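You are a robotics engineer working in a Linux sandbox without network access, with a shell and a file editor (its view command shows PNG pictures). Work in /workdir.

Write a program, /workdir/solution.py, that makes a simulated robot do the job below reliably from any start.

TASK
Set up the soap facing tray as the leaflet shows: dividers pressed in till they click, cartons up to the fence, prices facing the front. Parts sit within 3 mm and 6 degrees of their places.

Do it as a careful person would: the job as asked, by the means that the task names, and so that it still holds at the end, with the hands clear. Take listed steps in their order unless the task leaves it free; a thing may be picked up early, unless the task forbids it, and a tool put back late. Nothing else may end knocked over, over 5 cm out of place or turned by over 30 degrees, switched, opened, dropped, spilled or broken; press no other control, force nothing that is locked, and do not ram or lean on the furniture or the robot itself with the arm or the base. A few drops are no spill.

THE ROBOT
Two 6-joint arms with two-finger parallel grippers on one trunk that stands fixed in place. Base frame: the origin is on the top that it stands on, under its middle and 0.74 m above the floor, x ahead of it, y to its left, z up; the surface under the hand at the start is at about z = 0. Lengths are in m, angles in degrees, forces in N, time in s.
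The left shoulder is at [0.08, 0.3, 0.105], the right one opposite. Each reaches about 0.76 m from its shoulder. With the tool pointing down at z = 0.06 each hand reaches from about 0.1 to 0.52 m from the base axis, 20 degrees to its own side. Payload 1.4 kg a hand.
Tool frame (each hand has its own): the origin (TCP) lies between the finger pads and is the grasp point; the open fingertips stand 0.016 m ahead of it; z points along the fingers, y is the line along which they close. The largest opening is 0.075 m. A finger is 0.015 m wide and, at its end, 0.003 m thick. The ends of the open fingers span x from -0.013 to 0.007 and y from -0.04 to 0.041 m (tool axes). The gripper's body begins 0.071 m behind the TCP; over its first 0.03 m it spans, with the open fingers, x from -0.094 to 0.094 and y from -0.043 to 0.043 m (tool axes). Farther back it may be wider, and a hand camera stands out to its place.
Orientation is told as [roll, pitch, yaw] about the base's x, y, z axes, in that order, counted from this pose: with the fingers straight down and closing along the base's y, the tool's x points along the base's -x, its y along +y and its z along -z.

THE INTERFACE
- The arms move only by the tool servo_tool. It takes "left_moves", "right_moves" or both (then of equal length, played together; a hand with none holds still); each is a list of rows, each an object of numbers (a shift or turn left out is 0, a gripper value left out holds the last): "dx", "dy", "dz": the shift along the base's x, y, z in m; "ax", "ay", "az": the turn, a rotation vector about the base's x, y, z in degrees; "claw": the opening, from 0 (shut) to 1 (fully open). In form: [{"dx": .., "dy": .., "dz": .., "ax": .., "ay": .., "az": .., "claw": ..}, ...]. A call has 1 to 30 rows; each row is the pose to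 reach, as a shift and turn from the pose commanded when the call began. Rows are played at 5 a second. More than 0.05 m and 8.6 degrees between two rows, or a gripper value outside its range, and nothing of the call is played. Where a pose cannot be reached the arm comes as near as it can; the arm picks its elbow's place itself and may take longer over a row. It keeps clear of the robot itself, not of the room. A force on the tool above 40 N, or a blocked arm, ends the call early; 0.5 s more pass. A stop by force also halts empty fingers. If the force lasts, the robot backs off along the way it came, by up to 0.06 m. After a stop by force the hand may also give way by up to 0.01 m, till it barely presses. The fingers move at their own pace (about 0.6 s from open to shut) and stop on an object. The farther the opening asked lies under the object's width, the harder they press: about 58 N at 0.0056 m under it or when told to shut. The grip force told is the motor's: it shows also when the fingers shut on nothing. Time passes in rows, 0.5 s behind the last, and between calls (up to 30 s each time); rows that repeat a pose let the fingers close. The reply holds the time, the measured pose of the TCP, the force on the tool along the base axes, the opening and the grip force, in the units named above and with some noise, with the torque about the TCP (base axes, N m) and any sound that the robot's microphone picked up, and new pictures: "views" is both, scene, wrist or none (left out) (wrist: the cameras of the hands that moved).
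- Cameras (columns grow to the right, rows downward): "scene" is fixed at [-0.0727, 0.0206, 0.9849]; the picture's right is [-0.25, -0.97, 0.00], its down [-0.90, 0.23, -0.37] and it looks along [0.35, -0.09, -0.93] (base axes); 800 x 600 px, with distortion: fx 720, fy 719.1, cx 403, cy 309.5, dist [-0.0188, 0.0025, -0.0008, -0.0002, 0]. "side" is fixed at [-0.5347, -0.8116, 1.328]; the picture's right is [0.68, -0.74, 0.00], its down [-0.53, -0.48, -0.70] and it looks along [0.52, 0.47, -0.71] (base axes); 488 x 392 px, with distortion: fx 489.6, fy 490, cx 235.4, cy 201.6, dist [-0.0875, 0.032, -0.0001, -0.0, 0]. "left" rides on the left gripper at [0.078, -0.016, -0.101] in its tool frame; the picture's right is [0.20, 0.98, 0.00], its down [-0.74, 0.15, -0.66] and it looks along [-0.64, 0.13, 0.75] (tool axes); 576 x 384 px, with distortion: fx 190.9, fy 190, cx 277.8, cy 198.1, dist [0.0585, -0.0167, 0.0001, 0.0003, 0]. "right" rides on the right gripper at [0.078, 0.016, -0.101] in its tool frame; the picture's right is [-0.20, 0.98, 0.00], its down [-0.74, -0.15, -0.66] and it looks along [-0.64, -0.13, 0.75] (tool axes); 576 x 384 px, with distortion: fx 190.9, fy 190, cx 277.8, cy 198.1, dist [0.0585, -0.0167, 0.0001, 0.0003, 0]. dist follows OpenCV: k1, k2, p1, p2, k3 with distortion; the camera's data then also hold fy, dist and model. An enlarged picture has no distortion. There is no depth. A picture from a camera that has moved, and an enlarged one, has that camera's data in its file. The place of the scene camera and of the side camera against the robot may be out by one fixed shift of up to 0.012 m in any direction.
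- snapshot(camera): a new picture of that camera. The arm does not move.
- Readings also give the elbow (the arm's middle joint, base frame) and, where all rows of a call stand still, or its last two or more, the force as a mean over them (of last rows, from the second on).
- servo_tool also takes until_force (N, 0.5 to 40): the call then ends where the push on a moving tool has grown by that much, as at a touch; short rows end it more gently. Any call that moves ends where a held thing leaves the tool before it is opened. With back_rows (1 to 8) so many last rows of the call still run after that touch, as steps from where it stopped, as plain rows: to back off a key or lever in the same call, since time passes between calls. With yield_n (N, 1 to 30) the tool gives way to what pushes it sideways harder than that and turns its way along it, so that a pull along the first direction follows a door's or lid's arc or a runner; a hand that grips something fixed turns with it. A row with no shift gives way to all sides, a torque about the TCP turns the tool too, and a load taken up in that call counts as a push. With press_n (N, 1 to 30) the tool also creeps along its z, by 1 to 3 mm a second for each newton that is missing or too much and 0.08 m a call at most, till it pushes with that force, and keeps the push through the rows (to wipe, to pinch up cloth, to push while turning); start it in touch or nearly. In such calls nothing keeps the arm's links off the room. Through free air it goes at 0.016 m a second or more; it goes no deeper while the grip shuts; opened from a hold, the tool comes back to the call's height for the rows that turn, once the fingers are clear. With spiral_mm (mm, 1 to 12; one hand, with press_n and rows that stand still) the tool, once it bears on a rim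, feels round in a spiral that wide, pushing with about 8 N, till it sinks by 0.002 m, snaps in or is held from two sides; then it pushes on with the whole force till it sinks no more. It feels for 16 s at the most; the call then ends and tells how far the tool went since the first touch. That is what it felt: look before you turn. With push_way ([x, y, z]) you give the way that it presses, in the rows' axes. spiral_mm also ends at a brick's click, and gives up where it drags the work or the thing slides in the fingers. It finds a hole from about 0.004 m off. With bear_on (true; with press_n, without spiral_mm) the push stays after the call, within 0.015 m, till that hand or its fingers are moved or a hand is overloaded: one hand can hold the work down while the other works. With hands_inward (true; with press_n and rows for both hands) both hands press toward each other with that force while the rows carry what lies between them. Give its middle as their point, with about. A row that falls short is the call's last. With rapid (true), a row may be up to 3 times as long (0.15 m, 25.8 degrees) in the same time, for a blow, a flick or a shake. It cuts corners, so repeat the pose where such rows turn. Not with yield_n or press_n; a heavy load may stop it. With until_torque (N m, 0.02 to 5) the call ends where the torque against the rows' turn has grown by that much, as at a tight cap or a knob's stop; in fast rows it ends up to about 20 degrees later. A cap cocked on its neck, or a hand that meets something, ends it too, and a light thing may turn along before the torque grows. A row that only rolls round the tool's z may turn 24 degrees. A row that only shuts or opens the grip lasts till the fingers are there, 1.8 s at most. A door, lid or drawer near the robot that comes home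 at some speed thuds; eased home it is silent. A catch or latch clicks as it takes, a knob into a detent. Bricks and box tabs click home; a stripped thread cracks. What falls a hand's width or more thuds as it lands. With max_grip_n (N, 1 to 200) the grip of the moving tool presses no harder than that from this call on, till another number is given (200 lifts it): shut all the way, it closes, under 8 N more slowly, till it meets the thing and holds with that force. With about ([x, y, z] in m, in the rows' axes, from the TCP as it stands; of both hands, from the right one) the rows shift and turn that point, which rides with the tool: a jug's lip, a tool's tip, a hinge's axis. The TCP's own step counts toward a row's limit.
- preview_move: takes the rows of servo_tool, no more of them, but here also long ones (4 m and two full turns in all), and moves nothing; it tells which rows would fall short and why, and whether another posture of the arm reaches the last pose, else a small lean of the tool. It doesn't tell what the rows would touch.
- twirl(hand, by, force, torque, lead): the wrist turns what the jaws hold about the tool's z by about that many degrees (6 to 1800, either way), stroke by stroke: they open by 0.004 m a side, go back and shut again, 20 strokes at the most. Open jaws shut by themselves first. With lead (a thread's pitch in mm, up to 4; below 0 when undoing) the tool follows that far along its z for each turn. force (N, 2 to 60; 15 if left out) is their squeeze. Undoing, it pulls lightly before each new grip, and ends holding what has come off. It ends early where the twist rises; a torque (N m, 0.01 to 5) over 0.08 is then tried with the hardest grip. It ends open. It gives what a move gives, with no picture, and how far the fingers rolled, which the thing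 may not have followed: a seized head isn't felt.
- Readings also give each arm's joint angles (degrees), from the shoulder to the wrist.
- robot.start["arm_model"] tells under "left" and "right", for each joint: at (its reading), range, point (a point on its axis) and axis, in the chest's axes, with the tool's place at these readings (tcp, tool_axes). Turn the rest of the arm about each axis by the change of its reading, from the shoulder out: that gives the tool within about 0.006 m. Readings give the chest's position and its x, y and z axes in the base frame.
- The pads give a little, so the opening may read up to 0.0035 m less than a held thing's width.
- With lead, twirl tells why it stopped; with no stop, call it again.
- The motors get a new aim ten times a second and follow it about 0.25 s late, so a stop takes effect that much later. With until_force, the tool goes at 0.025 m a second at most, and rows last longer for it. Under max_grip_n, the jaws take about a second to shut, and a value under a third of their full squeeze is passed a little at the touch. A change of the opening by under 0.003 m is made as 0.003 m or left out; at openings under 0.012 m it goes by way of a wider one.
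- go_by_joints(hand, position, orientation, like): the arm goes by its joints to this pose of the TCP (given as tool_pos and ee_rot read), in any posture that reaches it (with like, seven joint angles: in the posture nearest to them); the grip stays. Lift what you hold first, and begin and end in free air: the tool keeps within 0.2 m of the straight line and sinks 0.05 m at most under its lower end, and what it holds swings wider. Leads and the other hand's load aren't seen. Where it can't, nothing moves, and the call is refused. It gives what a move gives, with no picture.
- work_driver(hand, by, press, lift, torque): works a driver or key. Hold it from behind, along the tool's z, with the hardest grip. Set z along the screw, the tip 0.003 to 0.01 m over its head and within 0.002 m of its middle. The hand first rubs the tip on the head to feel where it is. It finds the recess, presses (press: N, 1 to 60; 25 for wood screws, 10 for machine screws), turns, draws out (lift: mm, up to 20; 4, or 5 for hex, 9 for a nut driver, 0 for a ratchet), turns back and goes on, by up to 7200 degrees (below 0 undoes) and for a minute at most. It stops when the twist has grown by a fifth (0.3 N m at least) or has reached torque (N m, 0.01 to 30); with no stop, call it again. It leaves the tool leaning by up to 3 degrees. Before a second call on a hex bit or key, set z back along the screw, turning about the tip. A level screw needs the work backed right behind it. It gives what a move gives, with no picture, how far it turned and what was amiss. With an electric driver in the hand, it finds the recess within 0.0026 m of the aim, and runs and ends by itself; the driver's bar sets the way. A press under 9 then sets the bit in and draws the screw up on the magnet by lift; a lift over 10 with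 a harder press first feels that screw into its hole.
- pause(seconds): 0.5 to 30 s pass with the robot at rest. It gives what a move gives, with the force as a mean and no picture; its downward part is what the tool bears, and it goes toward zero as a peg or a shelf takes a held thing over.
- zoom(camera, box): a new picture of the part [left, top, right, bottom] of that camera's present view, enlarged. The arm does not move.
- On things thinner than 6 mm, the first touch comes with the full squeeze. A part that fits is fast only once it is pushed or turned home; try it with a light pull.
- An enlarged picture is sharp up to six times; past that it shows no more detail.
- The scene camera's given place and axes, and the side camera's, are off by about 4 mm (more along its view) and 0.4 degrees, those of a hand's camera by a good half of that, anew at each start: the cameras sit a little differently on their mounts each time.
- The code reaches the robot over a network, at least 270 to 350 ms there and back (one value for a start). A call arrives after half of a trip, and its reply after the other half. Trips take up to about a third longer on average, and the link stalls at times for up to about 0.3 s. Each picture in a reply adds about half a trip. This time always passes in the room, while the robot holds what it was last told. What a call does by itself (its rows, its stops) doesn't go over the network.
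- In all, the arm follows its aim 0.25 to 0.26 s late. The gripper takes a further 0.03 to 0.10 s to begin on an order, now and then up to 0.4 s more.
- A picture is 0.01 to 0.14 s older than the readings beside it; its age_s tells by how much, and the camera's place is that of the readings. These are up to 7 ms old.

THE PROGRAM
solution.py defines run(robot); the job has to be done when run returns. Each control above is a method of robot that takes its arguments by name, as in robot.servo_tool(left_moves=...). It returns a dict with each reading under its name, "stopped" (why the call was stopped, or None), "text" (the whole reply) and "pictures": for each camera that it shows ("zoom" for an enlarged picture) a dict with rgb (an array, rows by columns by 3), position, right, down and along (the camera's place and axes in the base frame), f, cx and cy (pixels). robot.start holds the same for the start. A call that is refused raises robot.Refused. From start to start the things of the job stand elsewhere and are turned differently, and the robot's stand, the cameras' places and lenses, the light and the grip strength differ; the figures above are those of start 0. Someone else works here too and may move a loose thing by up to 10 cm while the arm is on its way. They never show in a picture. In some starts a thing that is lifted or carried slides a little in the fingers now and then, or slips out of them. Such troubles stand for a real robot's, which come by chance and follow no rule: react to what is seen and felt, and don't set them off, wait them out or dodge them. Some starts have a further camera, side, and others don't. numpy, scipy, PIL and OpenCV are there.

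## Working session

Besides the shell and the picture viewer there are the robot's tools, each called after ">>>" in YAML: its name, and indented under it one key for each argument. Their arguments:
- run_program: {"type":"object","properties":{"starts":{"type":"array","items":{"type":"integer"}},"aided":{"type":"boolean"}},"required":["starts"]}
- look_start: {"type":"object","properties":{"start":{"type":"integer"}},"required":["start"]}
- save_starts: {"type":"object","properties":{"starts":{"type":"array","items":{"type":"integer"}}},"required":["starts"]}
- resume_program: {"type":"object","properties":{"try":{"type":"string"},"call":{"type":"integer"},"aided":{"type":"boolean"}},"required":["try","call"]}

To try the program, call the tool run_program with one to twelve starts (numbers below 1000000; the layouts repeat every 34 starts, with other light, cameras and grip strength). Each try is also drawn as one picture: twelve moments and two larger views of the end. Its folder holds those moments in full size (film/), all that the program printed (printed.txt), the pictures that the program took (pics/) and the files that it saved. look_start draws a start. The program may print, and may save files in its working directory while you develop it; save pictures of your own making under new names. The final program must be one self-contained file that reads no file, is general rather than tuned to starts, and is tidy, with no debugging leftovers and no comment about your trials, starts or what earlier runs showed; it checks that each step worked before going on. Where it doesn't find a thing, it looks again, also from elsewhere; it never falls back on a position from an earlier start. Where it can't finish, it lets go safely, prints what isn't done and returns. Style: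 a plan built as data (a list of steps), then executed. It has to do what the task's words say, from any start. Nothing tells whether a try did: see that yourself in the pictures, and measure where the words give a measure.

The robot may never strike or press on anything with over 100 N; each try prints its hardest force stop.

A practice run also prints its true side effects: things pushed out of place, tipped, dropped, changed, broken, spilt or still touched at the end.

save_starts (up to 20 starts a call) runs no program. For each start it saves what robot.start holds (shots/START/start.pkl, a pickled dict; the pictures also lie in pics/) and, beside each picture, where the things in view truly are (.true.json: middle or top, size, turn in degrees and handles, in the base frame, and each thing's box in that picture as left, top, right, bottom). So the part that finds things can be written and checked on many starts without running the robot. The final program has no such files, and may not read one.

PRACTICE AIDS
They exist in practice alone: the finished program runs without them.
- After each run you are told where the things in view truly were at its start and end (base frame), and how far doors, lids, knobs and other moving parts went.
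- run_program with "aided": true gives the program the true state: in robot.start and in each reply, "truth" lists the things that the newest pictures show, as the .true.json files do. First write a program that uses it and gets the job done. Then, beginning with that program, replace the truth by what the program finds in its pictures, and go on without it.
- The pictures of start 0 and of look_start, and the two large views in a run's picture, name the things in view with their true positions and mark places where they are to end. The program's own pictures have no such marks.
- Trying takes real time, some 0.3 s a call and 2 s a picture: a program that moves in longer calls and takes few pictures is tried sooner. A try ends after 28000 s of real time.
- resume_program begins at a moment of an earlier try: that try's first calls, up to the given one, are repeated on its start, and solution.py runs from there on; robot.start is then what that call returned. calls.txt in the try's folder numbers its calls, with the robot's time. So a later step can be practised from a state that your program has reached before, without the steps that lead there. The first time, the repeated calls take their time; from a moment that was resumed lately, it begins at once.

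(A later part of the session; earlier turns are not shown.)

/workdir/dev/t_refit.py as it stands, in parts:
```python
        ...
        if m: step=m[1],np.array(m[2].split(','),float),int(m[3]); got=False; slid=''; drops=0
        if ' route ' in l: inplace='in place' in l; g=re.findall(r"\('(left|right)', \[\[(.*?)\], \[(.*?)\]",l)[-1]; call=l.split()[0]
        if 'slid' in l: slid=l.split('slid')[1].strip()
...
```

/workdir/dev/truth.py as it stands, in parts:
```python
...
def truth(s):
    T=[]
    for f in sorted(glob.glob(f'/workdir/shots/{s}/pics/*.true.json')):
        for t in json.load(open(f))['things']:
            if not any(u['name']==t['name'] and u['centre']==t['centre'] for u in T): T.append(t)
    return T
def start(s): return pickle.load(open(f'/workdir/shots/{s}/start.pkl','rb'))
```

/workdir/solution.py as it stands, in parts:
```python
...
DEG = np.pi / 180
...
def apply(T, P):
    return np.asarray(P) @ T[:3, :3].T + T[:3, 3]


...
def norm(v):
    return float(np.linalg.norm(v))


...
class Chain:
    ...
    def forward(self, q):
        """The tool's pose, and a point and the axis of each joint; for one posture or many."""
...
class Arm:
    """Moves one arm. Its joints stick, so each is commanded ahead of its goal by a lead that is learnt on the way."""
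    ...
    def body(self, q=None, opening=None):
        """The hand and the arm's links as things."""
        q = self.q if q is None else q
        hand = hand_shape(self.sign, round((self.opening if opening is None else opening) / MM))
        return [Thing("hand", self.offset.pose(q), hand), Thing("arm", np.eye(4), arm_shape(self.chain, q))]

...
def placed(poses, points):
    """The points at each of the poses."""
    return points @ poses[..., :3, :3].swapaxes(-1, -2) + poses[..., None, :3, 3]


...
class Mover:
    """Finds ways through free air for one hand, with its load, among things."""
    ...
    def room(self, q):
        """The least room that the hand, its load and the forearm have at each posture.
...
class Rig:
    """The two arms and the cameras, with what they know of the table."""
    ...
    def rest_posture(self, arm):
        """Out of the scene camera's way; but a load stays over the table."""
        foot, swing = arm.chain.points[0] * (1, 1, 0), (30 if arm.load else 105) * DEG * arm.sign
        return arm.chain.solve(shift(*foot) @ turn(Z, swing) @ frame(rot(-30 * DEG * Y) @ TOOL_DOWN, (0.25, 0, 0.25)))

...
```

```bash
cd /workdir; export OMP_NUM_THREADS=1; grep -n "def hand_shape" -A32 src/b_models.py; cat dev/lib.py | head -60; ./build.sh; cd dev; cat > t_229b.py <<'EOF'
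from t_188 import *
arms=[Arm(None,start(25),h) for h in('left','right')]
L,R=arms
class J: pass
L.q=Rig.rest_posture(None,L); print(L.q/DEG); print(L.chain.forward(L.q)[1])
for q in ([80.9,40.3,66.5,38.5,112.1,35.9],[79,48,58,38,110,34]):
    q=np.array(q)*DEG; T,P,A=R.chain.forward(q); print(np.round(T[:3,3],4)); print(np.round(P,3))
    m=Mover(R,L.body(),0.048); print('room',m.room(q[None]))
    pts=placed(T,m.points); _,LP,_=L.chain.forward(L.q)
    def segd(p,a,b):
        t=np.clip(((p-a)@(b-a))/((b-a)@(b-a)),0,1); return np.linalg.norm(p-a-t[...,None]*(b-a),axis=-1)
    d=segd(pts,LP[1],LP[2]); print('hand to upper',d.min(),m.points[d.argmin()])
    d=segd(pts,LP[0]*(1,1,0),LP[1]); print('hand to foot',d.min(),m.points[d.argmin()])
    W=apply(T,R.chain.wrist)
    for n,a,b in (('fore',P[2],P[3]),('knuckle',P[3],W),('hand',W,T[:3,3])):
        s=np.linspace(a,b,50); print(n,segd(s,LP[1],LP[2]).min(),segd(s,LP[2],LP[3]).min(),segd(s,LP[0]*(1,1,0),LP[1]).min())
print(R.chain.wrist)
EOF
python t_229b.py; cd ..; cp dev/solution_038.py solution.py
```

```text
113:def hand_shape(sign, opening_mm):
114-    opening = opening_mm * MM
115-    return Shape([s for side in SIDES for s in finger_solids(side, opening, 1)] + body_solids(-16 * sign, opening))
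import glob,sys,time,pickle,json
sys.path.insert(0,'/workdir/dev')
SCORES=[]
def trace(*a):
    if len(sys.argv)==2: print(*a)
for _f in sorted(glob.glob(__import__('os').environ.get('SRC','/workdir/src')+'/*.py')): exec(compile(open(_f).read(),_f,'exec'))
from mont import mont
from truth import truth,start
def overlay(view,things,chosen=None,scale=1,gamma=1.0,im=None,col=(0,255,0)):
    if im is None:
        im=(255*(view.rgb[...,::-1]/255.)**gamma).astype(np.uint8)
        im=cv2.resize(im,None,fx=scale,fy=scale,interpolation=cv2.INTER_CUBIC)
    e=Edges(view,things,chosen or things,pitch=2)
    for u in e.uv:
        x,y=np.rint((u+.5)*scale-.5).astype(int); im[y:y+1+(scale>1),x:x+1+(scale>1)]=col
    return im
def true_things(T):
    out=[]
    for t in T:
        n=t['name']; c=t['centre']; P=shift(*c)@turn(Z,t['yaw']*DEG)
        if 'base' in n: out.append(Thing('tray',shift(c[0],c[1],0)@turn(Z,t['yaw']*DEG)))
        elif 'ticket' in n: out.append(Thing(n.split()[0]+' ticket',P@turn(X,-t['tilt']*DEG)))
        elif 'carton' in n: out.append(Thing(n.split()[0]+' carton',P))
        else: out.append(Thing(n.split()[-1],P))
    return out
def logcall(*a): pass
def loglook(*a): pass
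def save_case(*a): pass
def offline(run,call,kind='states',robot=None):
    g={}; src=open('/workdir/dev/head.py').read(); exec(src[src.index('_ARMKEYS='):src.index('def seat_error')],globals()); globals().update(_pk=pickle,_N=[0],_OFF=[1])
    return load_state(robot,run,call,kind)
np.set_printoptions(linewidth=200,suppress=True,precision=2)
def seat_error(*a): return ''
import os
def picture_of(run,call):
    d=f'/workdir/runs/{run}'; calls=[int(l.split()[0]) for l in open(d+'/texts.txt') if l.split()[1] in('zoom','snapshot')]
    files=sorted((f for f in glob.glob(d+'/pics/*.json') if not os.path.basename(f).startswith('000')),key=lambda f:int(os.path.basename(f).split('_')[0]))
    f=files[calls.index(call)]; P=json.load(open(f)); P['rgb']=cv2.imread(f[:-4]+'png')[...,::-1].copy(); return P
[-105.01  -16.09   91.07   75.02   89.99   -0.01]
[[ 0.06  0.3   0.06]
 [ 0.05  0.32  0.1 ]
 [ 0.07  0.25  0.36]
 [ 0.02  0.46  0.48]
 [-0.    0.53  0.44]
 [ 0.    0.51  0.39]]
[0.18 0.24 0.08]
[[ 0.06 -0.3   0.06]
 [ 0.06 -0.28  0.1 ]
 [ 0.09 -0.11  0.31]
 [ 0.13  0.14  0.29]
 [ 0.14  0.21  0.26]
 [ 0.15  0.2   0.2 ]]
room [-0.]
hand to upper 0.07901347875884179 [-0.05  0.04 -0.19]
hand to foot 0.09461237443688685 [ 0.01  0.06 -0.05]
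fore 0.13808003553638623 0.1411252654693114 0.2724330537720485
knuckle 0.12317765929041354 0.14107505953097874 0.20650991831659585
hand 0.12317765929041354 0.15756546702918103 0.1493590002771031
[0.2  0.26 0.06]
[[ 0.06 -0.3   0.06]
 [ 0.06 -0.28  0.1 ]
 [ 0.1  -0.09  0.28]
 [ 0.15  0.16  0.27]
 [ 0.16  0.23  0.23]
 [ 0.17  0.22  0.18]]
room [0.01]
hand to upper 0.07458827493467515 [-0.05  0.04 -0.21]
hand to foot 0.09290957232954583 [ 0.01  0.06 -0.05]
fore 0.1349978140489936 0.14545642041567605 0.24952113021037878
knuckle 0.12513773929763267 0.14545642041567605 0.18890520491829338
hand 0.12513773929763267 0.17511266918759116 0.15252232548404665
[-0.04  0.   -0.17]
```

```bash
cd /workdir; cat runs/038_start231/printed.txt; cat dev/sheet.py; awk '{printf "%s:%s ", $1, substr($4,1,2)} END {print ""}' runs/038_start231/calls.txt | cut -c1-2600; cat src/c_fit.py | sed -n 1,400p | grep -n "^def \|^class \|    def "
```

```text
At the divider: the left camera does not show the divider and the tray as expected.
At the divider: the divider has not clicked.
At the divider: the left fingers did not close on the divider.
At the divider: the left fingers did not close on the divider.
At the divider: the left fingers did not close on the divider.
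At the divider: the left fingers did not close on the divider.
At the divider: something keeps the right fingers from the divider.
At the divider: the left fingers did not close on the divider.
At the divider: the left camera does not show the divider and the tray as expected.
At the divider: the left camera does not show the divider and the tray as expected.
At the divider: the left camera does not show the divider and the tray as expected.
At the divider: the left camera does not show the divider and the tray as expected.
At the divider: the left camera does not show the divider and the tray as expected.
At the divider: the left camera does not show the divider and the rack as expected.
At the divider: the left camera does not show the divider and the tray as expected.
At the divider: the left camera does not show the divider as expected.
At the divider: the left camera does not show the divider as expected.
At the divider: the left camera does not show the divider as expected.
Giving up: the divider cannot be brought to its place.
While finishing: the left camera does not show the divider and the rack as expected.
While finishing: the left camera does not show the divider and the tray as expected.
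While finishing: the left camera does not show the divider and the rack as expected.
Not done: the divider at (-105, 3.4, 33) mm on the tray.
Not done: the divider at (-35, 3.4, 33) mm on the tray.
Not done: the divider at (35, 3.4, 33) mm on the tray.
Not done: the sled at (-70, -21, 37) mm on the tray.
Not done: the sled at (0, -21, 37) mm on the tray.
Not done: the sled at (70, -21, 37) mm on the tray.
Not done: the fence at (0, -49.4, 27.5) mm on the tray.
Not done: the pink ticket at (-70, -49.4, 40) mm on the tray.
Not done: the green ticket at (0, -49.4, 40) mm on the tray.
Not done: the yellow ticket at (70, -49.4, 40) mm on the tray.
Not done: the pink carton at (-70, -27.8, 50) mm on the tray.
Not done: the green carton at (0, -27.8, 50) mm on the tray.
Not done: the yellow carton at (70, -27.8, 50) mm on the tray.
Not done: the pink carton at (-70, 3.2, 50) mm on the tray.
Not done: the green carton at (0, 3.2, 50) mm on the tray.
Not done: the yellow carton at (70, 3.2, 50) mm on the tray.
import sys,glob,os,cv2,numpy as np
run=sys.argv[1]; d=f'/workdir/runs/{run}'; calls=[int(l.split()[0]) for l in open(d+'/calls.txt') if l.split()[0].isdigit() and l.split()[3] in('zoom','snapshot')]
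files=sorted((f for f in glob.glob(d+'/pics/*.png') if not os.path.basename(f).startswith('000')),key=lambda f:int(os.path.basename(f).split('_')[0]))
t=[]
for c in map(int,sys.argv[2:]):
    im=cv2.resize(cv2.imread(files[calls.index(c)]),(480,330)); cv2.putText(im,str(c),(5,22),0,0.8,(0,255,255),2); t.append(im)
while len(t)%3: t.append(t[0]*0)
cv2.imwrite('/tmp/v.png',np.vstack([np.hstack(t[k:k+3]) for k in range(0,len(t),3)]))
1:go 2:zo 3:se 4:go 5:zo 6:se 7:sn 8:zo 9:zo 10:zo 11:zo 12:zo 13:zo 14:zo 15:zo 16:zo 17:zo 18:se 19:se 20:zo 21:se 22:zo 23:se 24:zo 25:se 26:se 27:se 28:zo 29:se 30:zo 31:se 32:zo 33:se 34:se 35:sn 36:se 37:se 38:zo 39:se 40:zo 41:se 42:se 43:se 44:se 45:se 46:se 47:se 48:se 49:se 50:se 51:se 52:zo 53:se 54:se 55:zo 56:se 57:se 58:se 59:se 60:zo 61:se 62:se 63:se 64:se 65:se 66:se 67:se 68:se 69:se 70:se 71:se 72:sn 73:se 74:zo 75:se 76:zo 77:se 78:se 79:se 80:se 81:se 82:se 83:se 84:zo 85:zo 86:se 87:sn 88:zo 89:zo 90:se 91:zo 92:se 93:se 94:zo 95:se 96:se 97:zo 98:se 99:se 100:se 101:se 102:se 103:se 104:se 105:se 106:se 107:se 108:se 109:se 110:se 111:se 112:se 113:se 114:se 115:se 116:se 117:se 118:se 119:se 120:se 121:se 122:se 123:se 124:sn 125:zo 126:zo 127:se 128:se 129:zo 130:zo 131:se 132:zo 133:se 134:se 135:se 136:se 137:se 138:se 139:se 140:se 141:se 142:se 143:sn 144:zo 145:se 146:se 147:zo 148:zo 149:se 150:zo 151:se 152:se 153:se 154:se 155:se 156:se 157:se 158:se 159:se 160:sn 161:zo 162:se 163:se 164:zo 165:zo 166:se 167:zo 168:se 169:se 170:se 171:se 172:se 173:se 174:se 175:se 176:se 177:sn 178:zo 179:se 180:se 181:zo 182:zo 183:se 184:zo 185:se 186:se 187:se 188:se 189:se 190:se 191:se 192:se 193:se 194:sn 195:zo 196:se 197:se 198:zo 199:zo 200:se 201:zo 202:se 203:se 204:se 205:se 206:se 207:se 208:se 209:se 210:se 211:sn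 212:zo 213:se 214:se 215:zo 216:zo 217:se 218:zo 219:se 220:se 221:se 222:se 223:se 224:se 225:se 226:se 227:se 228:sn 229:zo 230:se 231:se 232:zo 233:zo 234:se 235:zo 236:se 237:se 238:se 239:se 240:se 241:se 242:se 243:se 244:se 245:se 246:zo 247:se 248:se 249:zo 250:se 251:se 252:zo 253:se 254:se 255:se 256:se 257:zo 258:se 259:se 260:se 261:zo 262:zo 263:se 264:sn 265:zo 266:se 267:zo 268:zo 269:se 270:sn 271:zo 272:se 273:zo 274:zo 275:se 276:sn 277:zo 278:se 279:zo 280:zo 281:se 282:sn 283:zo 284:se 285:zo 286:zo 287:se 288:sn 289:zo 290:se 291:zo 292:zo 293:se 294:sn 295:zo 296:se 297:zo 298:zo 299:se 300:sn 301:zo 302:se 303:zo 304:zo 305:se 306:sn 307:se 308:zo 309:zo 310:se 311:sn 312:se 313:zo 314:zo 315:se 316:sn 317:se 318:zo 319:zo 320:se 321:se 322:zo 323:zo 324:se 325:se 326:zo 327:se 328:se 329:zo 330:zo 331:se 332:zo 333:zo 
4:class View:
7:    def __init__(self, picture):
24:    def from_above(self):
33:    def project(self, P):
37:    def rays(self, uv):
41:    def at_height(self, uv, z):
45:    def inside(self, uv, margin=2):
48:    def colours(self, uv):
55:class Camera:
60:    def __init__(self, call, name, picture, locate):
64:    def view(self, picture):
69:    def shot(self):
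73:    def close_up(self, points, most=3.5, anew=False):
96:def cast(view, things, uv):
131:def expected_tone(paint, normal):
136:def agreement(change, way):
144:class Edges:
150:    def __init__(self, view, things, chosen, pitch=4.0):
187:    def pull(self):
193:    def profile(self, reach):
211:class Freedom:
214:    def __init__(self, members, where, spread):
221:    def change(self):
224:    def motion(self):
227:    def columns(self, edges, things):
233:class Fit:
238:    def __init__(self, views, things, chosen, freedoms, tries=0, pitch=4.0, reach=None, hops=0):
264:    def value(self):
267:    def expect(self, pitch):
275:    def measure(self, reach):
296:    def improve(self, value, start, width):
314:    def search(self, tries, reach):
344:    def settle(self, value, widths=(1.3,)):
351:    def place(self, value):
358:    def undo(self):
362:    def judge(self):
368:    def share(self, *things):
373:    def doubt(self, freedom):
```

```bash
cd /workdir; grep -n "def align_ends" -A28 src/*.py | cut -d- -f3- | cut -c1-200; grep -n "def best_fit" -A22 src/*.py | cut -c1-220; sed -n 1,112p src/b_models.py | grep -n -i "divider\|SOCKET" 
```

```text
src/f_world.py:100:def align_ends(view, around, fence, reach=9 * MM):
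    """Slides the fence along to where its ends show, which its long edges cannot tell. Tells whether an end showed."""
    shifts = [d for side in SIDES if (d := end_shift(view, around, fence, side, reach)) is not None]
    if shifts:
        fence.pose = fence.pose @ shift(np.mean(shifts), 0, 0)
    return bool(shifts)


def best_fit(view, around, part, spread):
    """Fits a part, free to shift and turn, in each way round that it might be mistaken for.

    Earlier pictures keep their vote. Gives the share of its edges that show."""
    results = []
    for flip in [UPRIGHT] + MISTAKABLE[part.kind]:
        trial = Thing(part.name, part.pose @ flip)
        for scale in (1, 0.4):
            fit = Fit([view], around + [trial], [trial], [Freedom([trial], shift(*apply(trial.pose, trial.shape.middle)), scale * spread)], 6)
        share = fit.share(trial) * min(1.0, fit.count.get(trial, 0) / 60) + 0.02 + 0.03 * (trial.pose[2, 2] > 0.9)
        printed = 0.18 * print_vote(view, around, trial) if part.kind == "ticket" else 0
        vote = share + part.lead * (flip is UPRIGHT) + printed
        results.append((vote, len(results), share, trial.pose))
    trace('   flips', part.name, round(part.lead, 2), np.round([r[2] for r in results], 2), np.round([r[0] for r in results], 2))  #DBG
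    vote, k, share, part.pose = max(results)
    part.lead = min(0.2, vote - max((other[0] for other in results if other[1] != k), default=0))
    return share


class World:
    """The things on the table, as the cameras show them."""
src/f_world.py:108:def best_fit(view, around, part, spread):
src/f_world.py-109-    """Fits a part, free to shift and turn, in each way round that it might be mistaken for.
src/f_world.py-110-
src/f_world.py-111-    Earlier pictures keep their vote. Gives the share of its edges that show."""
src/f_world.py-112-    results = []
src/f_world.py-113-    for flip in [UPRIGHT] + MISTAKABLE[part.kind]:
src/f_world.py-114-        trial = Thing(part.name, part.pose @ flip)
src/f_world.py-115-        for scale in (1, 0.4):
src/f_world.py-116-            fit = Fit([view], around + [trial], [trial], [Freedom([trial], shift(*apply(trial.pose, trial.shape.middle)), scale * spread)], 6)
src/f_world.py-117-        share = fit.share(trial) * min(1.0, fit.count.get(trial, 0) / 60) + 0.02 + 0.03 * (trial.pose[2, 2] > 0.9)
src/f_world.py-118-        printed = 0.18 * print_vote(view, around, trial) if part.kind == "ticket" else 0
src/f_world.py-119-        vote = share + part.lead * (flip is UPRIGHT) + printed
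src/f_world.py-120-        results.append((vote, len(results), share, trial.pose))
src/f_world.py-121-    trace('   flips', part.name, round(part.lead, 2), np.round([r[2] for r in results], 2), np.round([r[0] for r in results], 2))  #DBG
src/f_world.py-122-    vote, k, share, part.pose = max(results)
src/f_world.py-123-    part.lead = min(0.2, vote - max((other[0] for other in results if other[1] != k), default=0))
src/f_world.py-124-    return share
src/f_world.py-125-
src/f_world.py-126-
src/f_world.py-127-class World:
src/f_world.py-128-    """The things on the table, as the cameras show them."""
src/f_world.py-129-
src/f_world.py-130-    def __init__(self):
17:SOCKETS = (-105, -35, 35, 105)
38:    for x in SOCKETS:
85:    "divider": Shape([prism(rounded(45.7, -23, 23, 14), 0, -2, 2, "white")]),
```

```bash
cd /workdir; python dev/sheet.py 038_start231 76 84 85 88 89 91 94 97 125; cp /tmp/v.png v/a.png; python dev/sheet.py 038_start231 246 249 252 257 261 262 265 267 271; cp /tmp/v.png v/b.png
```

```text
(no output)
```

View /workdir/v/a.png

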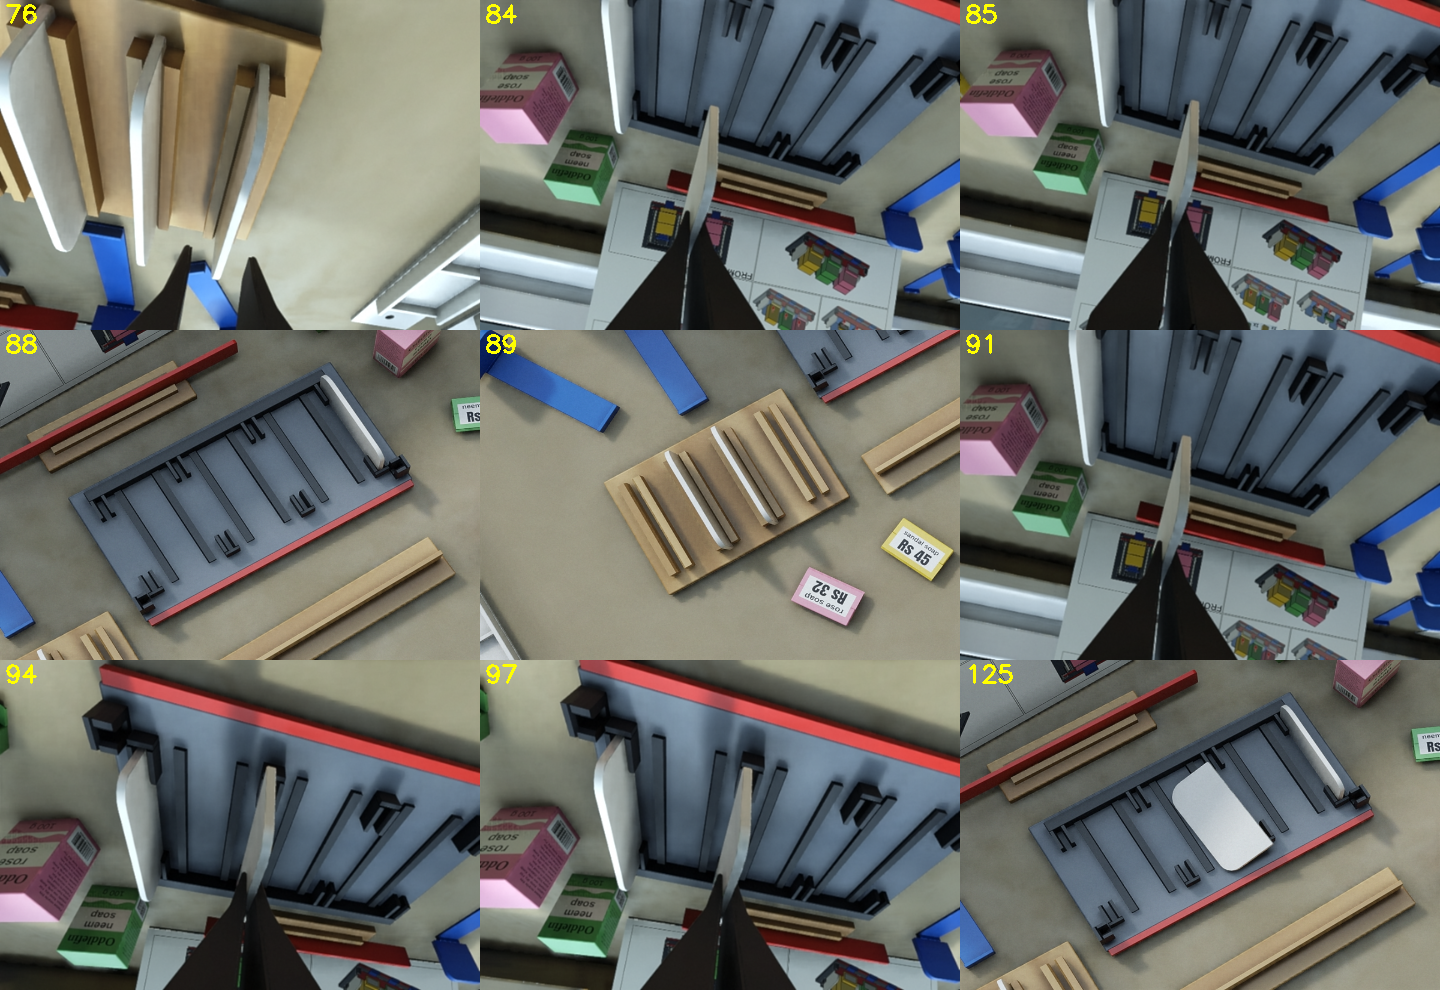

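View /workdir/v/b.png

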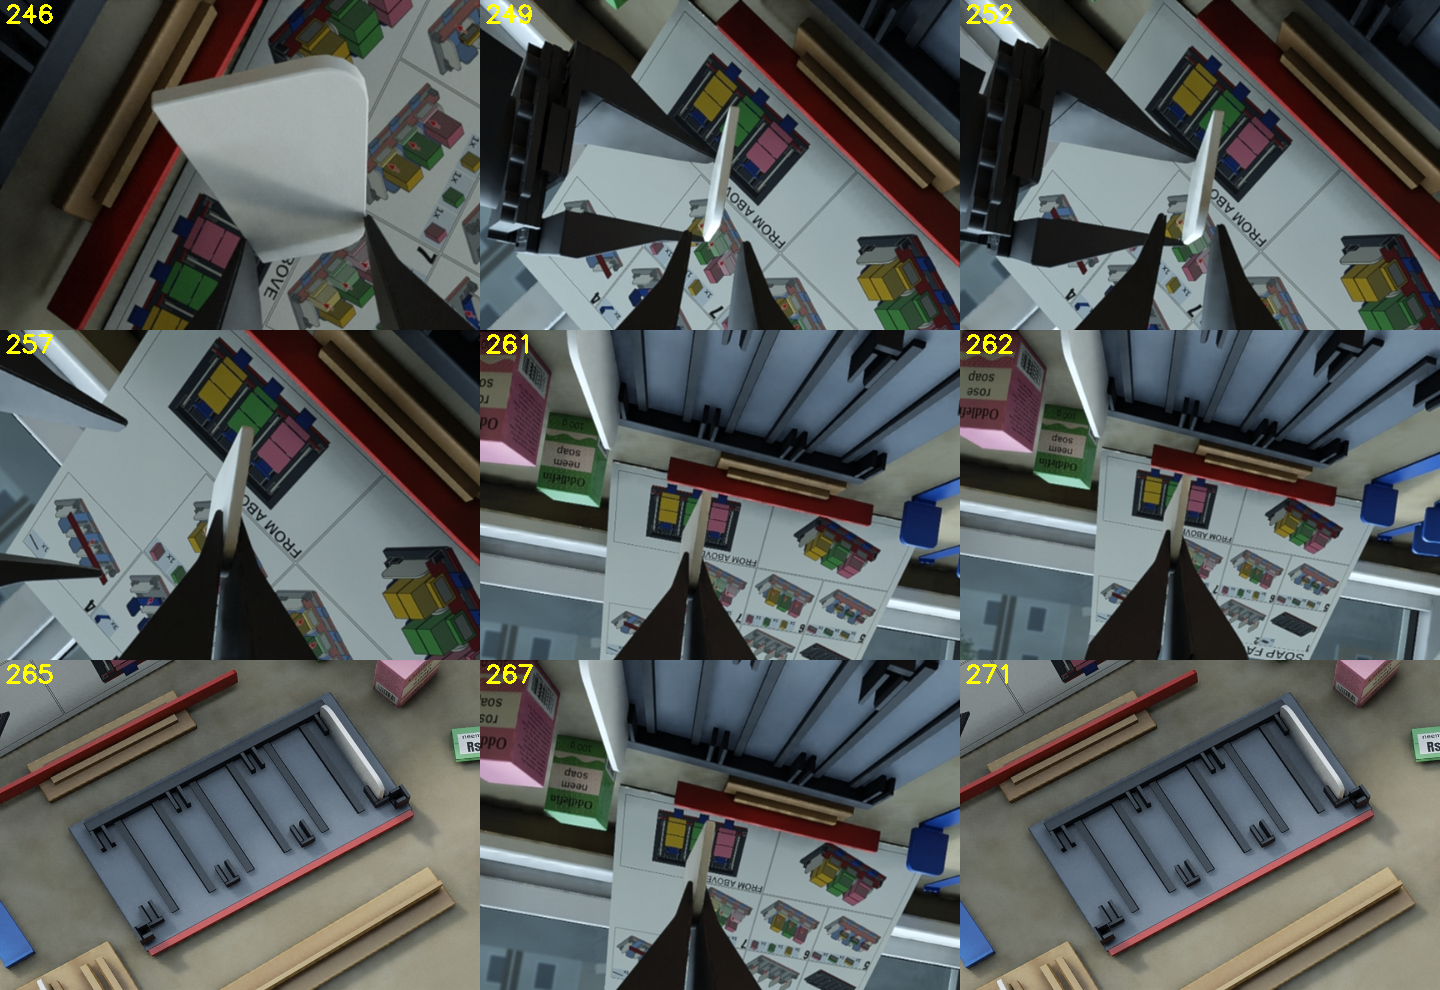

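```bash
cd /workdir; ls -d runs/03[3-8]_* | wc -l; for d in runs/03[3-8]_*; do grep -hE "^(At the|While|The |Giving)" $d/printed.txt | sed -E 's/(left|right) //; s/(pink|green|yellow) //g' | sort -u; done | sort | uniq -c | sort -rn | head -50; grep -c SLID runs/03[3-8]_*/trace.txt | grep -v ":0"; grep -l "has not clicked" runs/0[23]*/printed.txt
```

```text
62
     10 At the sled: the camera does not show the sled as expected.
      7 At the ticket: the ticket sticks in its guides.
      6 The carton has slipped out of the hand.
      6 At the ticket: the ticket lies another way than it seemed to.
      5 At the ticket: the arm was stopped: the pose is out of its reach.
      4 The sled has slipped out of the hand.
      4 At the ticket: the camera does not show the ticket as expected.
      3 Giving up: the ticket cannot be brought to its place.
      3 At the ticket: no hand can bring the ticket to its place.
      3 At the fence: the fence sticks in its guides.
      2 At the sled: the fingers did not close on the sled.
      2 At the sled: the arm was stopped: stopped in row 6 (left hand): the held thing left the tool; the commanded pose is now the measured one.
      2 At the fence: something keeps the fingers from the fence.
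      2 At the divider: the divider sticks in its guides.
      2 At the divider: the divider has not clicked.
      2 At the divider: the camera does not show the divider and the tray as expected.
      2 At the divider: the arm was stopped: the pose is out of its reach.
      2 At the carton: the arm was stopped: stopped in row 6 (right hand): the held thing left the tool; the commanded pose is now the measured one.
      2 At the carton: the arm was stopped: stopped in row 5 (right hand): the held thing left the tool; the commanded pose is now the measured one.
      1 While finishing: the camera does not show the divider and the tray as expected.
      1 While finishing: the camera does not show the divider and the rack as expected.
      1 While finishing: the arm was stopped: the pose is out of its reach.
      1 While drawing back: the arm was stopped: the pose is out of its reach.
      1 While drawing back: the arm was stopped: stopped in row 4 (right hand): the held thing left the tool; the commanded pose is now the measured one.
      1 While drawing back: servo_tool was refused: row 1 steps farther than a row can; nothing moved.
      1 The ticket has slipped out of the hand.
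      1 Giving up: the sled cannot be brought to its place.
      1 Giving up: the hands cannot get clear.
      1 Giving up: the fence cannot be brought to its place.
      1 Giving up: the divider cannot be brought to its place.
      1 At the ticket: the ticket does not lie as it seemed to.
      1 At the ticket: the hand cannot come over its goal.
      1 At the ticket: the arm was stopped: stopped in row 5 (right hand): the force on the tool passed its limit at 40 N (the readings are from after the stop); the commanded pose is now the measured one.
      1 At the ticket: the arm was stopped: stopped in row 4 (right hand): the force on the tool passed its limit at 40 N (the readings are from after the stop); the commanded pose is now the measured one.
      1 At the ticket: the arm was stopped: stopped in row 3 (right hand): the force on the tool passed its limit at 40 N (the readings are from after the stop); the commanded pose is now the measured one.
      1 At the ticket: the arm was stopped: stopped in row 3 (right hand): the arm was blocked (forearm on something outside); the commanded pose is now the measured one.
      1 At the ticket: the arm was stopped: stopped in row 11 (right hand): the held thing left the tool; the commanded pose is now the measured one.
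      1 At the ticket: the arm was stopped: stopped in row 11 (right hand): the force on the tool passed its limit at 40 N (the readings are from after the stop); the commanded pose is now the measured one.
      1 At the ticket: something keeps the fingers from the ticket.
      1 At the sled: the sled does not lie as it seemed to.
      1 At the sled: the sled does not go between its guides.
      1 At the sled: the camera does not show the sled and the tray as expected.
      1 At the sled: the arm was stopped: stopped in row 5 (left hand): the held thing left the tool; the commanded pose is now the measured one.
      1 At the sled: the arm was stopped: stopped in row 11 (left hand): the held thing left the tool; the commanded pose is now the measured one.
      1 At the sled: no hand can bring the sled to its place.
      1 At the fence: no hand can bring the fence to its place.
      1 At the divider: the hand has no free way down.
      1 At the divider: the fingers did not close on the divider.
      1 At the divider: the camera does not show the divider as expected.
      1 At the divider: the camera does not show the divider and the rack as expected.
runs/033_start120/trace.txt:1
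runs/033_start139/trace.txt:3
runs/033_start140/trace.txt:4
runs/033_start141/trace.txt:2
runs/033_start142/trace.txt:1
runs/033_start144/trace.txt:1
runs/033_start148/trace.txt:1
runs/034_start152/trace.txt:1
runs/034_start158/trace.txt:7
runs/034_start159/trace.txt:8
runs/034_start165/trace.txt:7
runs/034_start166/trace.txt:2
runs/034_start167/trace.txt:3
runs/034_start169/trace.txt:1
runs/037_start195/trace.txt:10
runs/037_start198/trace.txt:2
runs/037_start200/trace.txt:1
runs/037_start207/trace.txt:5
runs/037_start211/trace.txt:1
runs/037_start217/trace.txt:6
runs/037_start222/trace.txt:1
runs/021_start1/printed.txt
runs/022_start9/printed.txt
runs/028_start50/printed.txt
runs/030_start56/printed.txt
runs/030_start57/printed.txt
runs/030_start62/printed.txt
runs/034_start167/printed.txt
runs/038_start231/printed.txt
```

```bash
cd /workdir; sed -n 128,376p src/c_fit.py
```

```text
    return depth, owner, paint, normal


def expected_tone(paint, normal):
    level = np.clip(normal[:, 2:], 0, 1)
    return PAINT_TONE[paint, 0] * level + PAINT_TONE[paint, 1] * (1 - level)


def agreement(change, way):
    """How far a change of tone goes a given way; much less if it also goes across."""
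    return (change * way).sum(-1) ** 3 / np.maximum((change ** 2).sum(-1), 1e-6)


GRAZE = 0.13


class Edges:
    """The points on the things' edges that should show in a view, and the colour step across each.

    The lines on a face that is seen edge-on run together. Near a hand, a face may be in its shadow or in the sun:
    the step at a fold may go either way, and one between paints may be that of level faces, or only one of hue."""

    def __init__(self, view, things, chosen, pitch=4.0):
        P, W, who, line = [np.zeros((0, 3))], [np.zeros((0, 3))], [np.zeros(0, int)], [np.zeros(0, int)]
        for k, thing in enumerate(things):
            if thing in chosen:
                P.append(apply(thing.pose, thing.shape.points))
                W.append(thing.shape.ways @ thing.pose[:3, :3].T)
                who.append(np.full(len(P[-1]), k))
                line.append(thing.shape.lines + 10000 * k)
        P, W, who, line = np.vstack(P), np.vstack(W), np.concatenate(who), np.concatenate(line)
        uv, z = view.project(P)
        along = view.project(P + 1.5 * MM * W)[0] - uv
        length = np.linalg.norm(along, axis=1)
        keep = view.inside(uv, 3) & (z > 0.02) & (np.arange(len(P)) * 0.618034 % 1 < length / pitch)
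        P, uv, z, who, line, along = P[keep], uv[keep], z[keep], who[keep], line[keep], unit(along[keep])
        n = along[:, ::-1] * (1, -1)
        both = [v.reshape((2, len(P)) + v.shape[1:]) for v in cast(view, things, np.vstack([uv + 0.4 * n, uv - 0.4 * n]))]
        depth, owner, paint, normal = both
        near = np.abs(depth - z) < 4 * z / view.f
        step = expected_tone(paint[0], normal[0]) - expected_tone(paint[1], normal[1])
        same = paint[0] == paint[1]
        shaded = ~same & (normal[..., 2] < 0.7).any(0)
        step[shaded, 0] /= 1 + 2 * np.linalg.norm(step[shaded, 1:], axis=1)
        facing = (normal * unit(view.pose[:3, 3] - P)).sum(2) > GRAZE
        keep = ((owner == who) & near & facing).any(0) & (depth > z - 6 * z / view.f).all(0)
        keep &= (np.linalg.norm(step, axis=1) > 0.14) & (paint != PAINT_NUMBER["unknown"]).all(0)
        self.view, self.P, self.uv, self.z, self.n, self.who = view, P[keep], uv[keep], z[keep], n[keep], who[keep]
        self.size = np.linalg.norm(step[keep], axis=1)
        self.step = unit(step[keep]).astype(np.float32)
        self.trust = np.where(same[keep], 0.5, 1.0)
        hands = [t.place for t in things if t.name == "hand"]
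        from_hand = np.min([np.linalg.norm(self.P - place, axis=1) for place in hands] + [np.ones(len(self.P))], 0)
        self.either = same[keep] & (from_hand < 0.06)
        level = (PAINT_TONE[paint[0], 0] - PAINT_TONE[paint[1], 0])[keep].astype(np.float32)
        level = level * (from_hand < 0.2)[:, None]
        self.sunlit, self.hue = unit(level), unit(level[:, 1:]) * (np.linalg.norm(level[:, 1:], axis=1) > 0.15)[:, None]
        self.first = np.diff(line[keep], prepend=-1) > 0

    def pull(self):
        """How many pixels each point moves across its edge, per metre that it moves in space."""
        v = self.view
        g = np.c_[self.n * v.f, -(self.n * (self.uv - v.c)).sum(1)] / self.z[:, None]
        return g @ v.pose[:3, :3].T

    def profile(self, reach):
        """How well the picture shows the expected step at each whole pixel across the edge. Highlights are paler."""
        offsets = np.arange(-reach - 1, reach + 2)
        spots = self.uv[:, None] + offsets[:, None] * self.n[:, None]
        along = self.n[:, None, ::-1] * (1.2, -1.2)
        rgb = (self.view.colours(spots) + self.view.colours(spots + along) + self.view.colours(spots - along)) / 3
        t = tone(rgb)
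        change = t[:, 2:] - t[:, :-2]
        brightest = np.maximum(rgb[:, 2:], rgb[:, :-2]).max(2, keepdims=True)
        vivid = np.clip((252 - brightest) / 35, 0.3, 1) ** np.float32((0, 1, 1))
        match = agreement(change, unit(self.step[:, None] * vivid))
        match = np.maximum(match, -match * self.either[:, None])
        if self.sunlit.any():
            match = np.max([match, 0.7 * agreement(change, unit(self.sunlit[:, None] * vivid)), 0.6 * agreement(change[..., 1:], self.hue[:, None])], 0)
        match *= self.view.inside(spots[:, 1:-1], 1)
        return match, np.linalg.norm(rgb[:, 2:] - rgb[:, :-2], axis=2)


class Freedom:
    """Lets things or views move together: the spreads (or covariance) of three shifts and three turns in a frame."""

    def __init__(self, members, where, spread):
        self.members, self.where = list(members), where
        spread = np.asarray(spread, float)
        self.spread = np.linalg.cholesky(spread + 1e-13 * np.eye(6)) if spread.ndim == 2 else np.diag(spread + 1e-7)
        self.value = np.zeros(6)

    @property
    def change(self):
        return self.spread @ self.value

    def motion(self):
        return self.where @ frame(rot(self.change[3:]), self.change[:3]) @ inv(self.where)

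    def columns(self, edges, things):
        sign = np.array([t in self.members for t in things], float)[edges.who] - (edges.view in self.members)
        g, R = edges.pull() * sign[:, None], self.where[:3, :3]
        return np.c_[g @ R, cross(edges.P - apply(self.where, self.change[:3]), g) @ R] @ self.spread


class Fit:
    """Moves the freedoms (inner ones first) until the chosen things' edges lie on those in the views.

    With hops, it searches that many times more, each time from near the best so far."""

    def __init__(self, views, things, chosen, freedoms, tries=0, pitch=4.0, reach=None, hops=0):
        self.views, self.things, self.chosen, self.freedoms = views, things, chosen, freedoms
        self.before = {member: member.pose for f in freedoms for member in f.members}
        self.rng = np.random.default_rng(0)
        self.found, self.count, self.score, self.cover = {}, {}, 0.0, np.eye(6 * len(freedoms))
        if not self.expect(pitch * 1.5):
            return
        reach = reach or int(np.clip(2.6 * np.percentile(np.linalg.norm(self.J, axis=1), 85) + 1, 4, 45))
        self.measure(reach)
        self.settle(self.search(tries, reach))
        best = self.score, self.value
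        for _ in range(hops):
            self.place(best[1] + self.rng.normal(size=len(best[1])))
            if self.expect(pitch * 1.5):
                self.measure(reach)
                self.settle(self.search(tries, reach))
                best = max(best, (self.score, self.value), key=lambda result: result[0])
            self.place(best[1])
        for last, r in enumerate((min(reach, 5), 3)):
            if not self.expect(pitch):
                return
            self.measure(r)
            self.settle(self.value, widths=(1.2, 0.8) if last else (2.0, 1.3, 1.0))
        self.judge()

    @property
    def value(self):
        return np.concatenate([f.value for f in self.freedoms])

    def expect(self, pitch):
        """Lists the edge points that should show; tells whether there are enough."""
        self.edges = [e for e in (Edges(v, self.things, self.chosen, pitch) for v in self.views) if len(e.P)]
        if sum(len(e.P) for e in self.edges) < 8:
            return False
        self.J = np.vstack([np.hstack([f.columns(e, self.things) for f in self.freedoms]) for e in self.edges])
        return True

    def measure(self, reach):
        """Finds the likeliest steps within so many pixels of each edge point."""
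        profiles = [e.profile(reach + 1) for e in self.edges]
        match, slope = (np.vstack(v) for v in zip(*profiles))
        self.trust = np.concatenate([e.trust for e in self.edges])
        self.who = np.concatenate([e.who for e in self.edges])
        self.firsts = np.flatnonzero(np.concatenate([e.first for e in self.edges]))
        self.firmness = np.concatenate([1 / (0.3 ** 2 + (0.15 * MM * e.view.f / e.z[e.first]) ** 2) for e in self.edges])
        size = np.concatenate([e.size for e in self.edges])
        mid = match[:, 1:-1]
        peak = (mid >= match[:, :-2]) & (mid > match[:, 2:])
        strength = mid / np.minimum(0.04 + 0.12 * size, 0.2)[:, None]
        standing = 0.5 + 0.5 * mid / (mid.max(1, keepdims=True) + 1e-6)
        self.weight = np.where(peak, strength ** 3 / (1 + strength ** 3), 0) * standing
        steep = (slope[:, 1:-1] > slope[:, :-2] * 0.7) & (slope[:, 1:-1] > slope[:, 2:] * 0.7)
        slope = np.where(steep, 1, 0)[..., None] * np.stack([slope[:, :-2], slope[:, 1:-1], slope[:, 2:]], -1)
        bend = np.maximum(2 * slope[..., 1] - slope[..., 0] - slope[..., 2], 1e-6)
        self.spot = np.arange(-reach, reach + 1) + np.clip(0.5 * (slope[..., 2] - slope[..., 0]) / bend, -0.9, 0.9)
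        best = np.argsort(-self.weight, axis=1)[:, :max(3, reach // 3)]
        self.peaks = np.take_along_axis(self.spot, best, 1), np.take_along_axis(self.weight, best, 1)

    def improve(self, value, start, width):
        """One step towards the edges that lie within about `width` pixels; gives the new value and its score.

        The points of one edge share an error, so a long edge counts for little more than a short one."""
        spot, weight = self.peaks
        off = spot - (self.J @ (value - start))[:, None]
        near = weight * np.exp(-0.5 * (off / width) ** 2)
        total = near.sum(1)
        gain = self.trust * total / (total + 0.15) / (1.2 * width) ** 2
        rows = np.c_[self.J, (near * off).sum(1) / (total + 1e-9)]
        sums = np.add.reduceat(rows * gain[:, None], self.firsts)
        shared = sums / (self.firmness + np.add.reduceat(gain, self.firsts))[:, None]
        normal = rows.T @ (rows * gain[:, None]) - sums.T @ shared
        self.cover = normal[:-1, :-1] + np.eye(len(value))
        step = np.linalg.solve(self.cover, normal[:-1, -1] - value)
        self.near = near.max(1)
        return value + step, float(self.trust @ self.near) - 1.0 * float(value @ value)

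    def search(self, tries, reach):
        """Starts from several places within the spreads, and keeps the one that ends best."""
        start = self.value
        seeds = [start]
        if tries:
            draws = self.rng.normal(size=(60 * tries, len(start)))
            rows = self.rng.permutation(len(self.J))[:300]
            blur = max(1.5, reach / 7)
            spot, weight = (v[rows] for v in self.peaks)
            grid = np.arange(-reach, reach + 1)
            table = (weight[..., None] * np.exp(-0.5 * ((spot[..., None] - grid) / blur) ** 2)).max(1)
            table = np.pad(table * self.trust[rows, None], ((0, 0), (1, 1)))
            cells = np.clip(np.rint(draws @ self.J[rows].T).astype(int) + reach + 1, 0, 2 * reach + 2)
            seeds += list(start + draws[np.argsort(-table[np.arange(len(rows)), cells].sum(1))[:tries]])
        results = []
        for k, value in enumerate(seeds):
            width = reach / 2.5 if k == 0 else max(2.5, reach / 5)
            while width > 1.3:
                value, score = self.improve(value, start, width)
                width *= 0.8
            for _ in range(2):
                value, score = self.improve(value, start, 1.3)
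            results.append((score, k, value))
        if tries:
            value = start
            for width in (2.0, 1.6, 1.3, 1.3):
                value, score = self.improve(value, start, width)
            results.append((score, -1, value))
        return max(results, key=lambda r: r[0])[2]

    def settle(self, value, widths=(1.3,)):
        start = self.value
        for width in widths:
            for _ in range(2):
                value, self.score = self.improve(value, start, width)
        self.place(value)

    def place(self, value):
        self.undo()
        for k, f in enumerate(self.freedoms):
            f.value = value[6 * k:6 * k + 6]
            for member in f.members:
                member.pose = f.motion() @ member.pose

    def undo(self):
        for member, pose in self.before.items():
            member.pose = pose

    def judge(self):
        for k in set(self.who):
            mine = self.who == k
            self.count[self.things[k]] = int(mine.sum())
            self.found[self.things[k]] = float(np.average(self.near[mine] > 0.2, weights=self.trust[mine]))

    def share(self, *things):
        """The share of the things' expected edge points that were found."""
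        count = sum(self.count.get(t, 0) for t in things)
        return sum(self.found[t] * self.count[t] for t in things if t in self.count) / count if count >= 12 else 0.0

    def doubt(self, freedom):
        """The covariance that is left of a freedom's shifts and turns."""
        k = 6 * self.freedoms.index(freedom)
        return freedom.spread @ np.linalg.inv(self.cover)[k:k + 6, k:k + 6] @ freedom.spread.T
```

```bash
cd /workdir; sed -n 1,60p dev/head.py | cut -c1-220; cat dev/truth.py; sed -n 1,95p src/c_fit.py | sed -n 50,95p; python -c "
import sys; sys.path.insert(0,'dev')
from truth import truth
for t in truth(27): print(t['name'],t['centre'],t['yaw'])"
```

```text
import pickle as _pk, time as _tm, os as _os
SCORES=[]; _N=[0,0]; _TRUTH=[[]]; _T0=_tm.time()
np.set_printoptions(linewidth=200,suppress=True)
def trace(*a):
    with open('trace.txt','a') as f: print(f'[{_N[0]}]',*a,file=f)
def logcall(name,args,reply):
    _N[0]+=1
    if reply.get('truth'):
        _TRUTH[0]=reply['truth']; _os.makedirs('cases',exist_ok=True); _pk.dump(reply['truth'],open(f'cases/{_N[0]}.truth','wb'))
    with open('texts.txt','a') as f: print(_N[0],name,{k:(v if not k.endswith('moves') else len(v)) for k,v in args.items()},reply['text'].replace('\n',' | '),file=f)
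    if 'heard' in reply['text']: trace('HEARD',reply['text'].partition('heard:')[2].split('\n')[0])
    if reply['stopped']: trace('STOPPED',reply['stopped'])
def _overlay(view,things,chosen,im=None,col=(0,255,0)):
    im=view.rgb[...,::-1].copy() if im is None else im
    for u in Edges(view,things,chosen,pitch=3).uv: im[int(round(u[1])),int(round(u[0]))]=col
    return im
def _truth_error(rig,part):
    T=_TRUTH[0]
    if isinstance(T,dict): T=T.get('things',T)
    try:
        tr=[t for t in T if 'base' in t['name']]
        c=[t for t in T if t['name'].split()[-1]==part.kind]
        if not tr or not c: return ''
        P=shift(*tr[0]['centre'][:2],0)@turn(Z,tr[0]['yaw']*DEG)
        mine=apply(inv(rig.tray.pose),part.place)
        yaw=turn(Z,heading(rig.tray.pose[:3,0])); P=shift(*tr[0]['centre'][:2],0)@yaw
        t=min(c,key=lambda t:norm(apply(inv(P),t['centre'])-mine))
        true=apply(inv(P),t['centre'])
        return f" true {np.round(true*1000,1)} tilt {t['tilt']} est-true {np.round((mine-true)*1000,1)}" if norm(mine-true)<0.03 else ''
    except Exception as e: return repr(e)
def loglook(rig,arm,view,things,fit,seen):
    _os.makedirs('looks',exist_ok=True); cv2.imwrite(f'looks/{_N[0]:04d}.jpg',_overlay(view,things,fit.chosen),[cv2.IMWRITE_JPEG_QUALITY,92,cv2.IMWRITE_JPEG_SAMPLING_FACTOR,cv2.IMWRITE_JPEG_SAMPLING_FACTOR_444])
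    k=(1e3,)*3+(57.3,)*3; main=fit.chosen[-1]
    trace('look',arm.side[0],'OK' if seen else 'FAILED',' '.join(f'{t.kind[:3]}:{fit.share(t):.2f}/{fit.count.get(t,0)}' for t in fit.chosen),'hand',np.round(fit.freedoms[-1].change*k,1),*(['grip' if arm.load else 'part'
_OFF=[0]
_ARMKEYS='q aim mount ahead behind opening parked in_step shut unsure grip first_grip force torque'.split()
def _state(J):
    T=J.world.things; ix=lambda t: T.index(t) if t in T else None
    return dict(things=[(t.name,t.pose,t.doubt,t.astray) for t in T],eye=J.eye.pose,table=J.scene.table,steps=J.steps,fast=J.world.fast,groups=J.world.groups,tried=[(J.arms.index(a),k,p) for a,k,p in J.tried],
        arms=[dict({k:getattr(a,k) for k in _ARMKEYS},load=ix(a.load),leg=a.leg and (a.leg.tool,a.leg.width,a.leg.depth),offset=(a.offset.state,a.offset.cover,a.offset.last)) for a in J.arms])
def save_state(J):
    _os.makedirs('states',exist_ok=True)
    if not _os.path.exists('states/start.pkl'): _pk.dump(dict(J.robot.start),open('states/start.pkl','wb'))
    _pk.dump(dict(_state(J),clutter=(J.clutter.height.astype(np.float32),J.clutter.away),backdrop=J.world.backdrop and {k:v.astype(np.float16) for k,v in J.world.backdrop.items()}),open(f'states/{_N[0]}.pkl','wb'))
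def save_case(J,arm,target,doubt,zoom):
    if _OFF[0]: return
    _os.makedirs('cases',exist_ok=True)
    _pk.dump(dict(_state(J),arm=J.arms.index(arm),target=target and J.world.things.index(target),doubt=doubt,zoom=zoom),open(f'cases/{_N[0]+1}.pkl','wb'))
class _Shim:
    def __init__(self,robot,start): self.__dict__.update(robot=robot,start=start)
    def __getattr__(self,k): return getattr(self.robot,k)
def load_state(robot,run,call,kind='states'):
    d=f'/workdir/runs/{run}/states'; S=_pk.load(open(f'{d}/../{kind}/{call}.pkl','rb')); J=Job(_Shim(robot,_pk.load(open(f'{d}/start.pkl','rb'))))
    T=J.world.things=[Thing(*t[:2]) for t in S['things']]; J.eye.pose=S['eye']; J.scene.table=S.get('table',J.scene.table); J.clutter.height,J.clutter.away=S.get('clutter',(J.clutter.height,J.clutter.away)); J.S=S; J.wor
    for t,s in zip(T,S['things']): t.doubt=s[2]; t.astray=len(s)>3 and s[3]
    for a,D in zip(J.arms,S['arms']):
        for k in _ARMKEYS: setattr(a,k,D.get(k,False))
        a.load=None if D['load'] is None else T[D['load']]; a.offset.state,a.offset.cover,a.offset.last=D['offset']; a.leg=D['leg'] and Leg(a,a.load,*D['leg'])
    _N[0]=call
    return J
import json,glob,pickle,numpy as np
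def truth(s):
    T=[]
    for f in sorted(glob.glob(f'/workdir/shots/{s}/pics/*.true.json')):
        for t in json.load(open(f))['things']:
            if not any(u['name']==t['name'] and u['centre']==t['centre'] for u in T): T.append(t)
    return T
def start(s): return pickle.load(open(f'/workdir/shots/{s}/start.pkl','rb'))
        flat = np.resize(flat, (len(flat) // 1024 + 1, 1024, 2))
        out = cv2.remap(self.soft, flat, None, cv2.INTER_LINEAR, borderMode=cv2.BORDER_REPLICATE)
        return out.reshape(-1, 3)[:uv.size // 2].reshape(uv.shape[:-1] + (3,))


class Camera:
    """Takes pictures and enlarged parts of them. `locate` tells the camera's true pose, given a picture or none.

    `table` is the tone that the table has in them."""

    def __init__(self, call, name, picture, locate):
        self.call, self.name, self.locate, self.table = call, name, locate, np.zeros(3, np.float32)
        self.whole, self.bend, self.kept = View(picture), picture["dist"][:2] if "dist" in picture else (0, 0), []

    def view(self, picture):
        view = View(picture)
        view.pose = self.locate(view)
        return view

    def shot(self):
        self.kept = []
        return self.view(self.call("snapshot", camera=self.name)["pictures"][self.name])

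    def close_up(self, points, most=3.5, anew=False):
        """An enlarged picture that shows the points, as far as the camera does.

        Earlier ones serve until the next shot."""
        whole = self.whole
        whole.pose = self.locate(None)
        uv = whole.project(points)[0]
        r2 = np.minimum((((uv - whole.c) / whole.f) ** 2).sum(1, keepdims=True), 3)
        uv = np.clip(whole.c + (uv - whole.c) * (1 + self.bend[0] * r2 + self.bend[1] * r2 ** 2), 0, whole.size - 1)
        lo, hi = uv.min(0), uv.max(0)
        size = np.rint(whole.size * np.clip(((hi - lo + 30) / whole.size).max(), 1 / most, 1))
        self.kept = [] if anew else self.kept
        for corner, span, view in self.kept:
            shows_all = (corner <= np.maximum(lo - 10, 0)) & (corner + span >= np.minimum(hi + 10, whole.size))
            if span[0] < 1.3 * size[0] and shows_all.all():
                view.pose = whole.pose
                return view
        corner = np.clip(np.rint((lo + hi - size) / 2), 0, whole.size - size)
        reply = self.call("zoom", camera=self.name, box=[int(v) for v in (*corner, *(corner + size))])
        self.kept.append((corner, size, self.view(reply["pictures"]["zoom"])))
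        return self.kept[-1][2]


facing tray base [0.391, -0.021, 0.016] -92.0
pull sled [0.63, 0.392, 0.027] 107.0
pull sled [0.461, 0.282, 0.027] -62.0
pull sled [0.44, 0.193, 0.027] -90.0
front fence [0.51, 0.03, 0.023] -92.0
pink price ticket [0.188, 0.189, 0.005] 31.0
pink soap carton [0.236, -0.187, 0.036] -83.0
pink soap carton [0.432, -0.21, 0.036] -76.0
green price ticket [0.344, -0.227, 0.005] -117.0
green soap carton [0.383, -0.329, 0.036] -95.0
green soap carton [0.502, -0.181, 0.036] -84.0
yellow price ticket [0.183, 0.11, 0.005] -158.0
yellow soap carton [0.256, -0.3, 0.036] -141.0
yellow soap carton [0.449, -0.31, 0.036] -178.0
lane divider [0.309, 0.274, 0.033] -92.0
lane divider [0.308, 0.234, 0.033] -92.0
```

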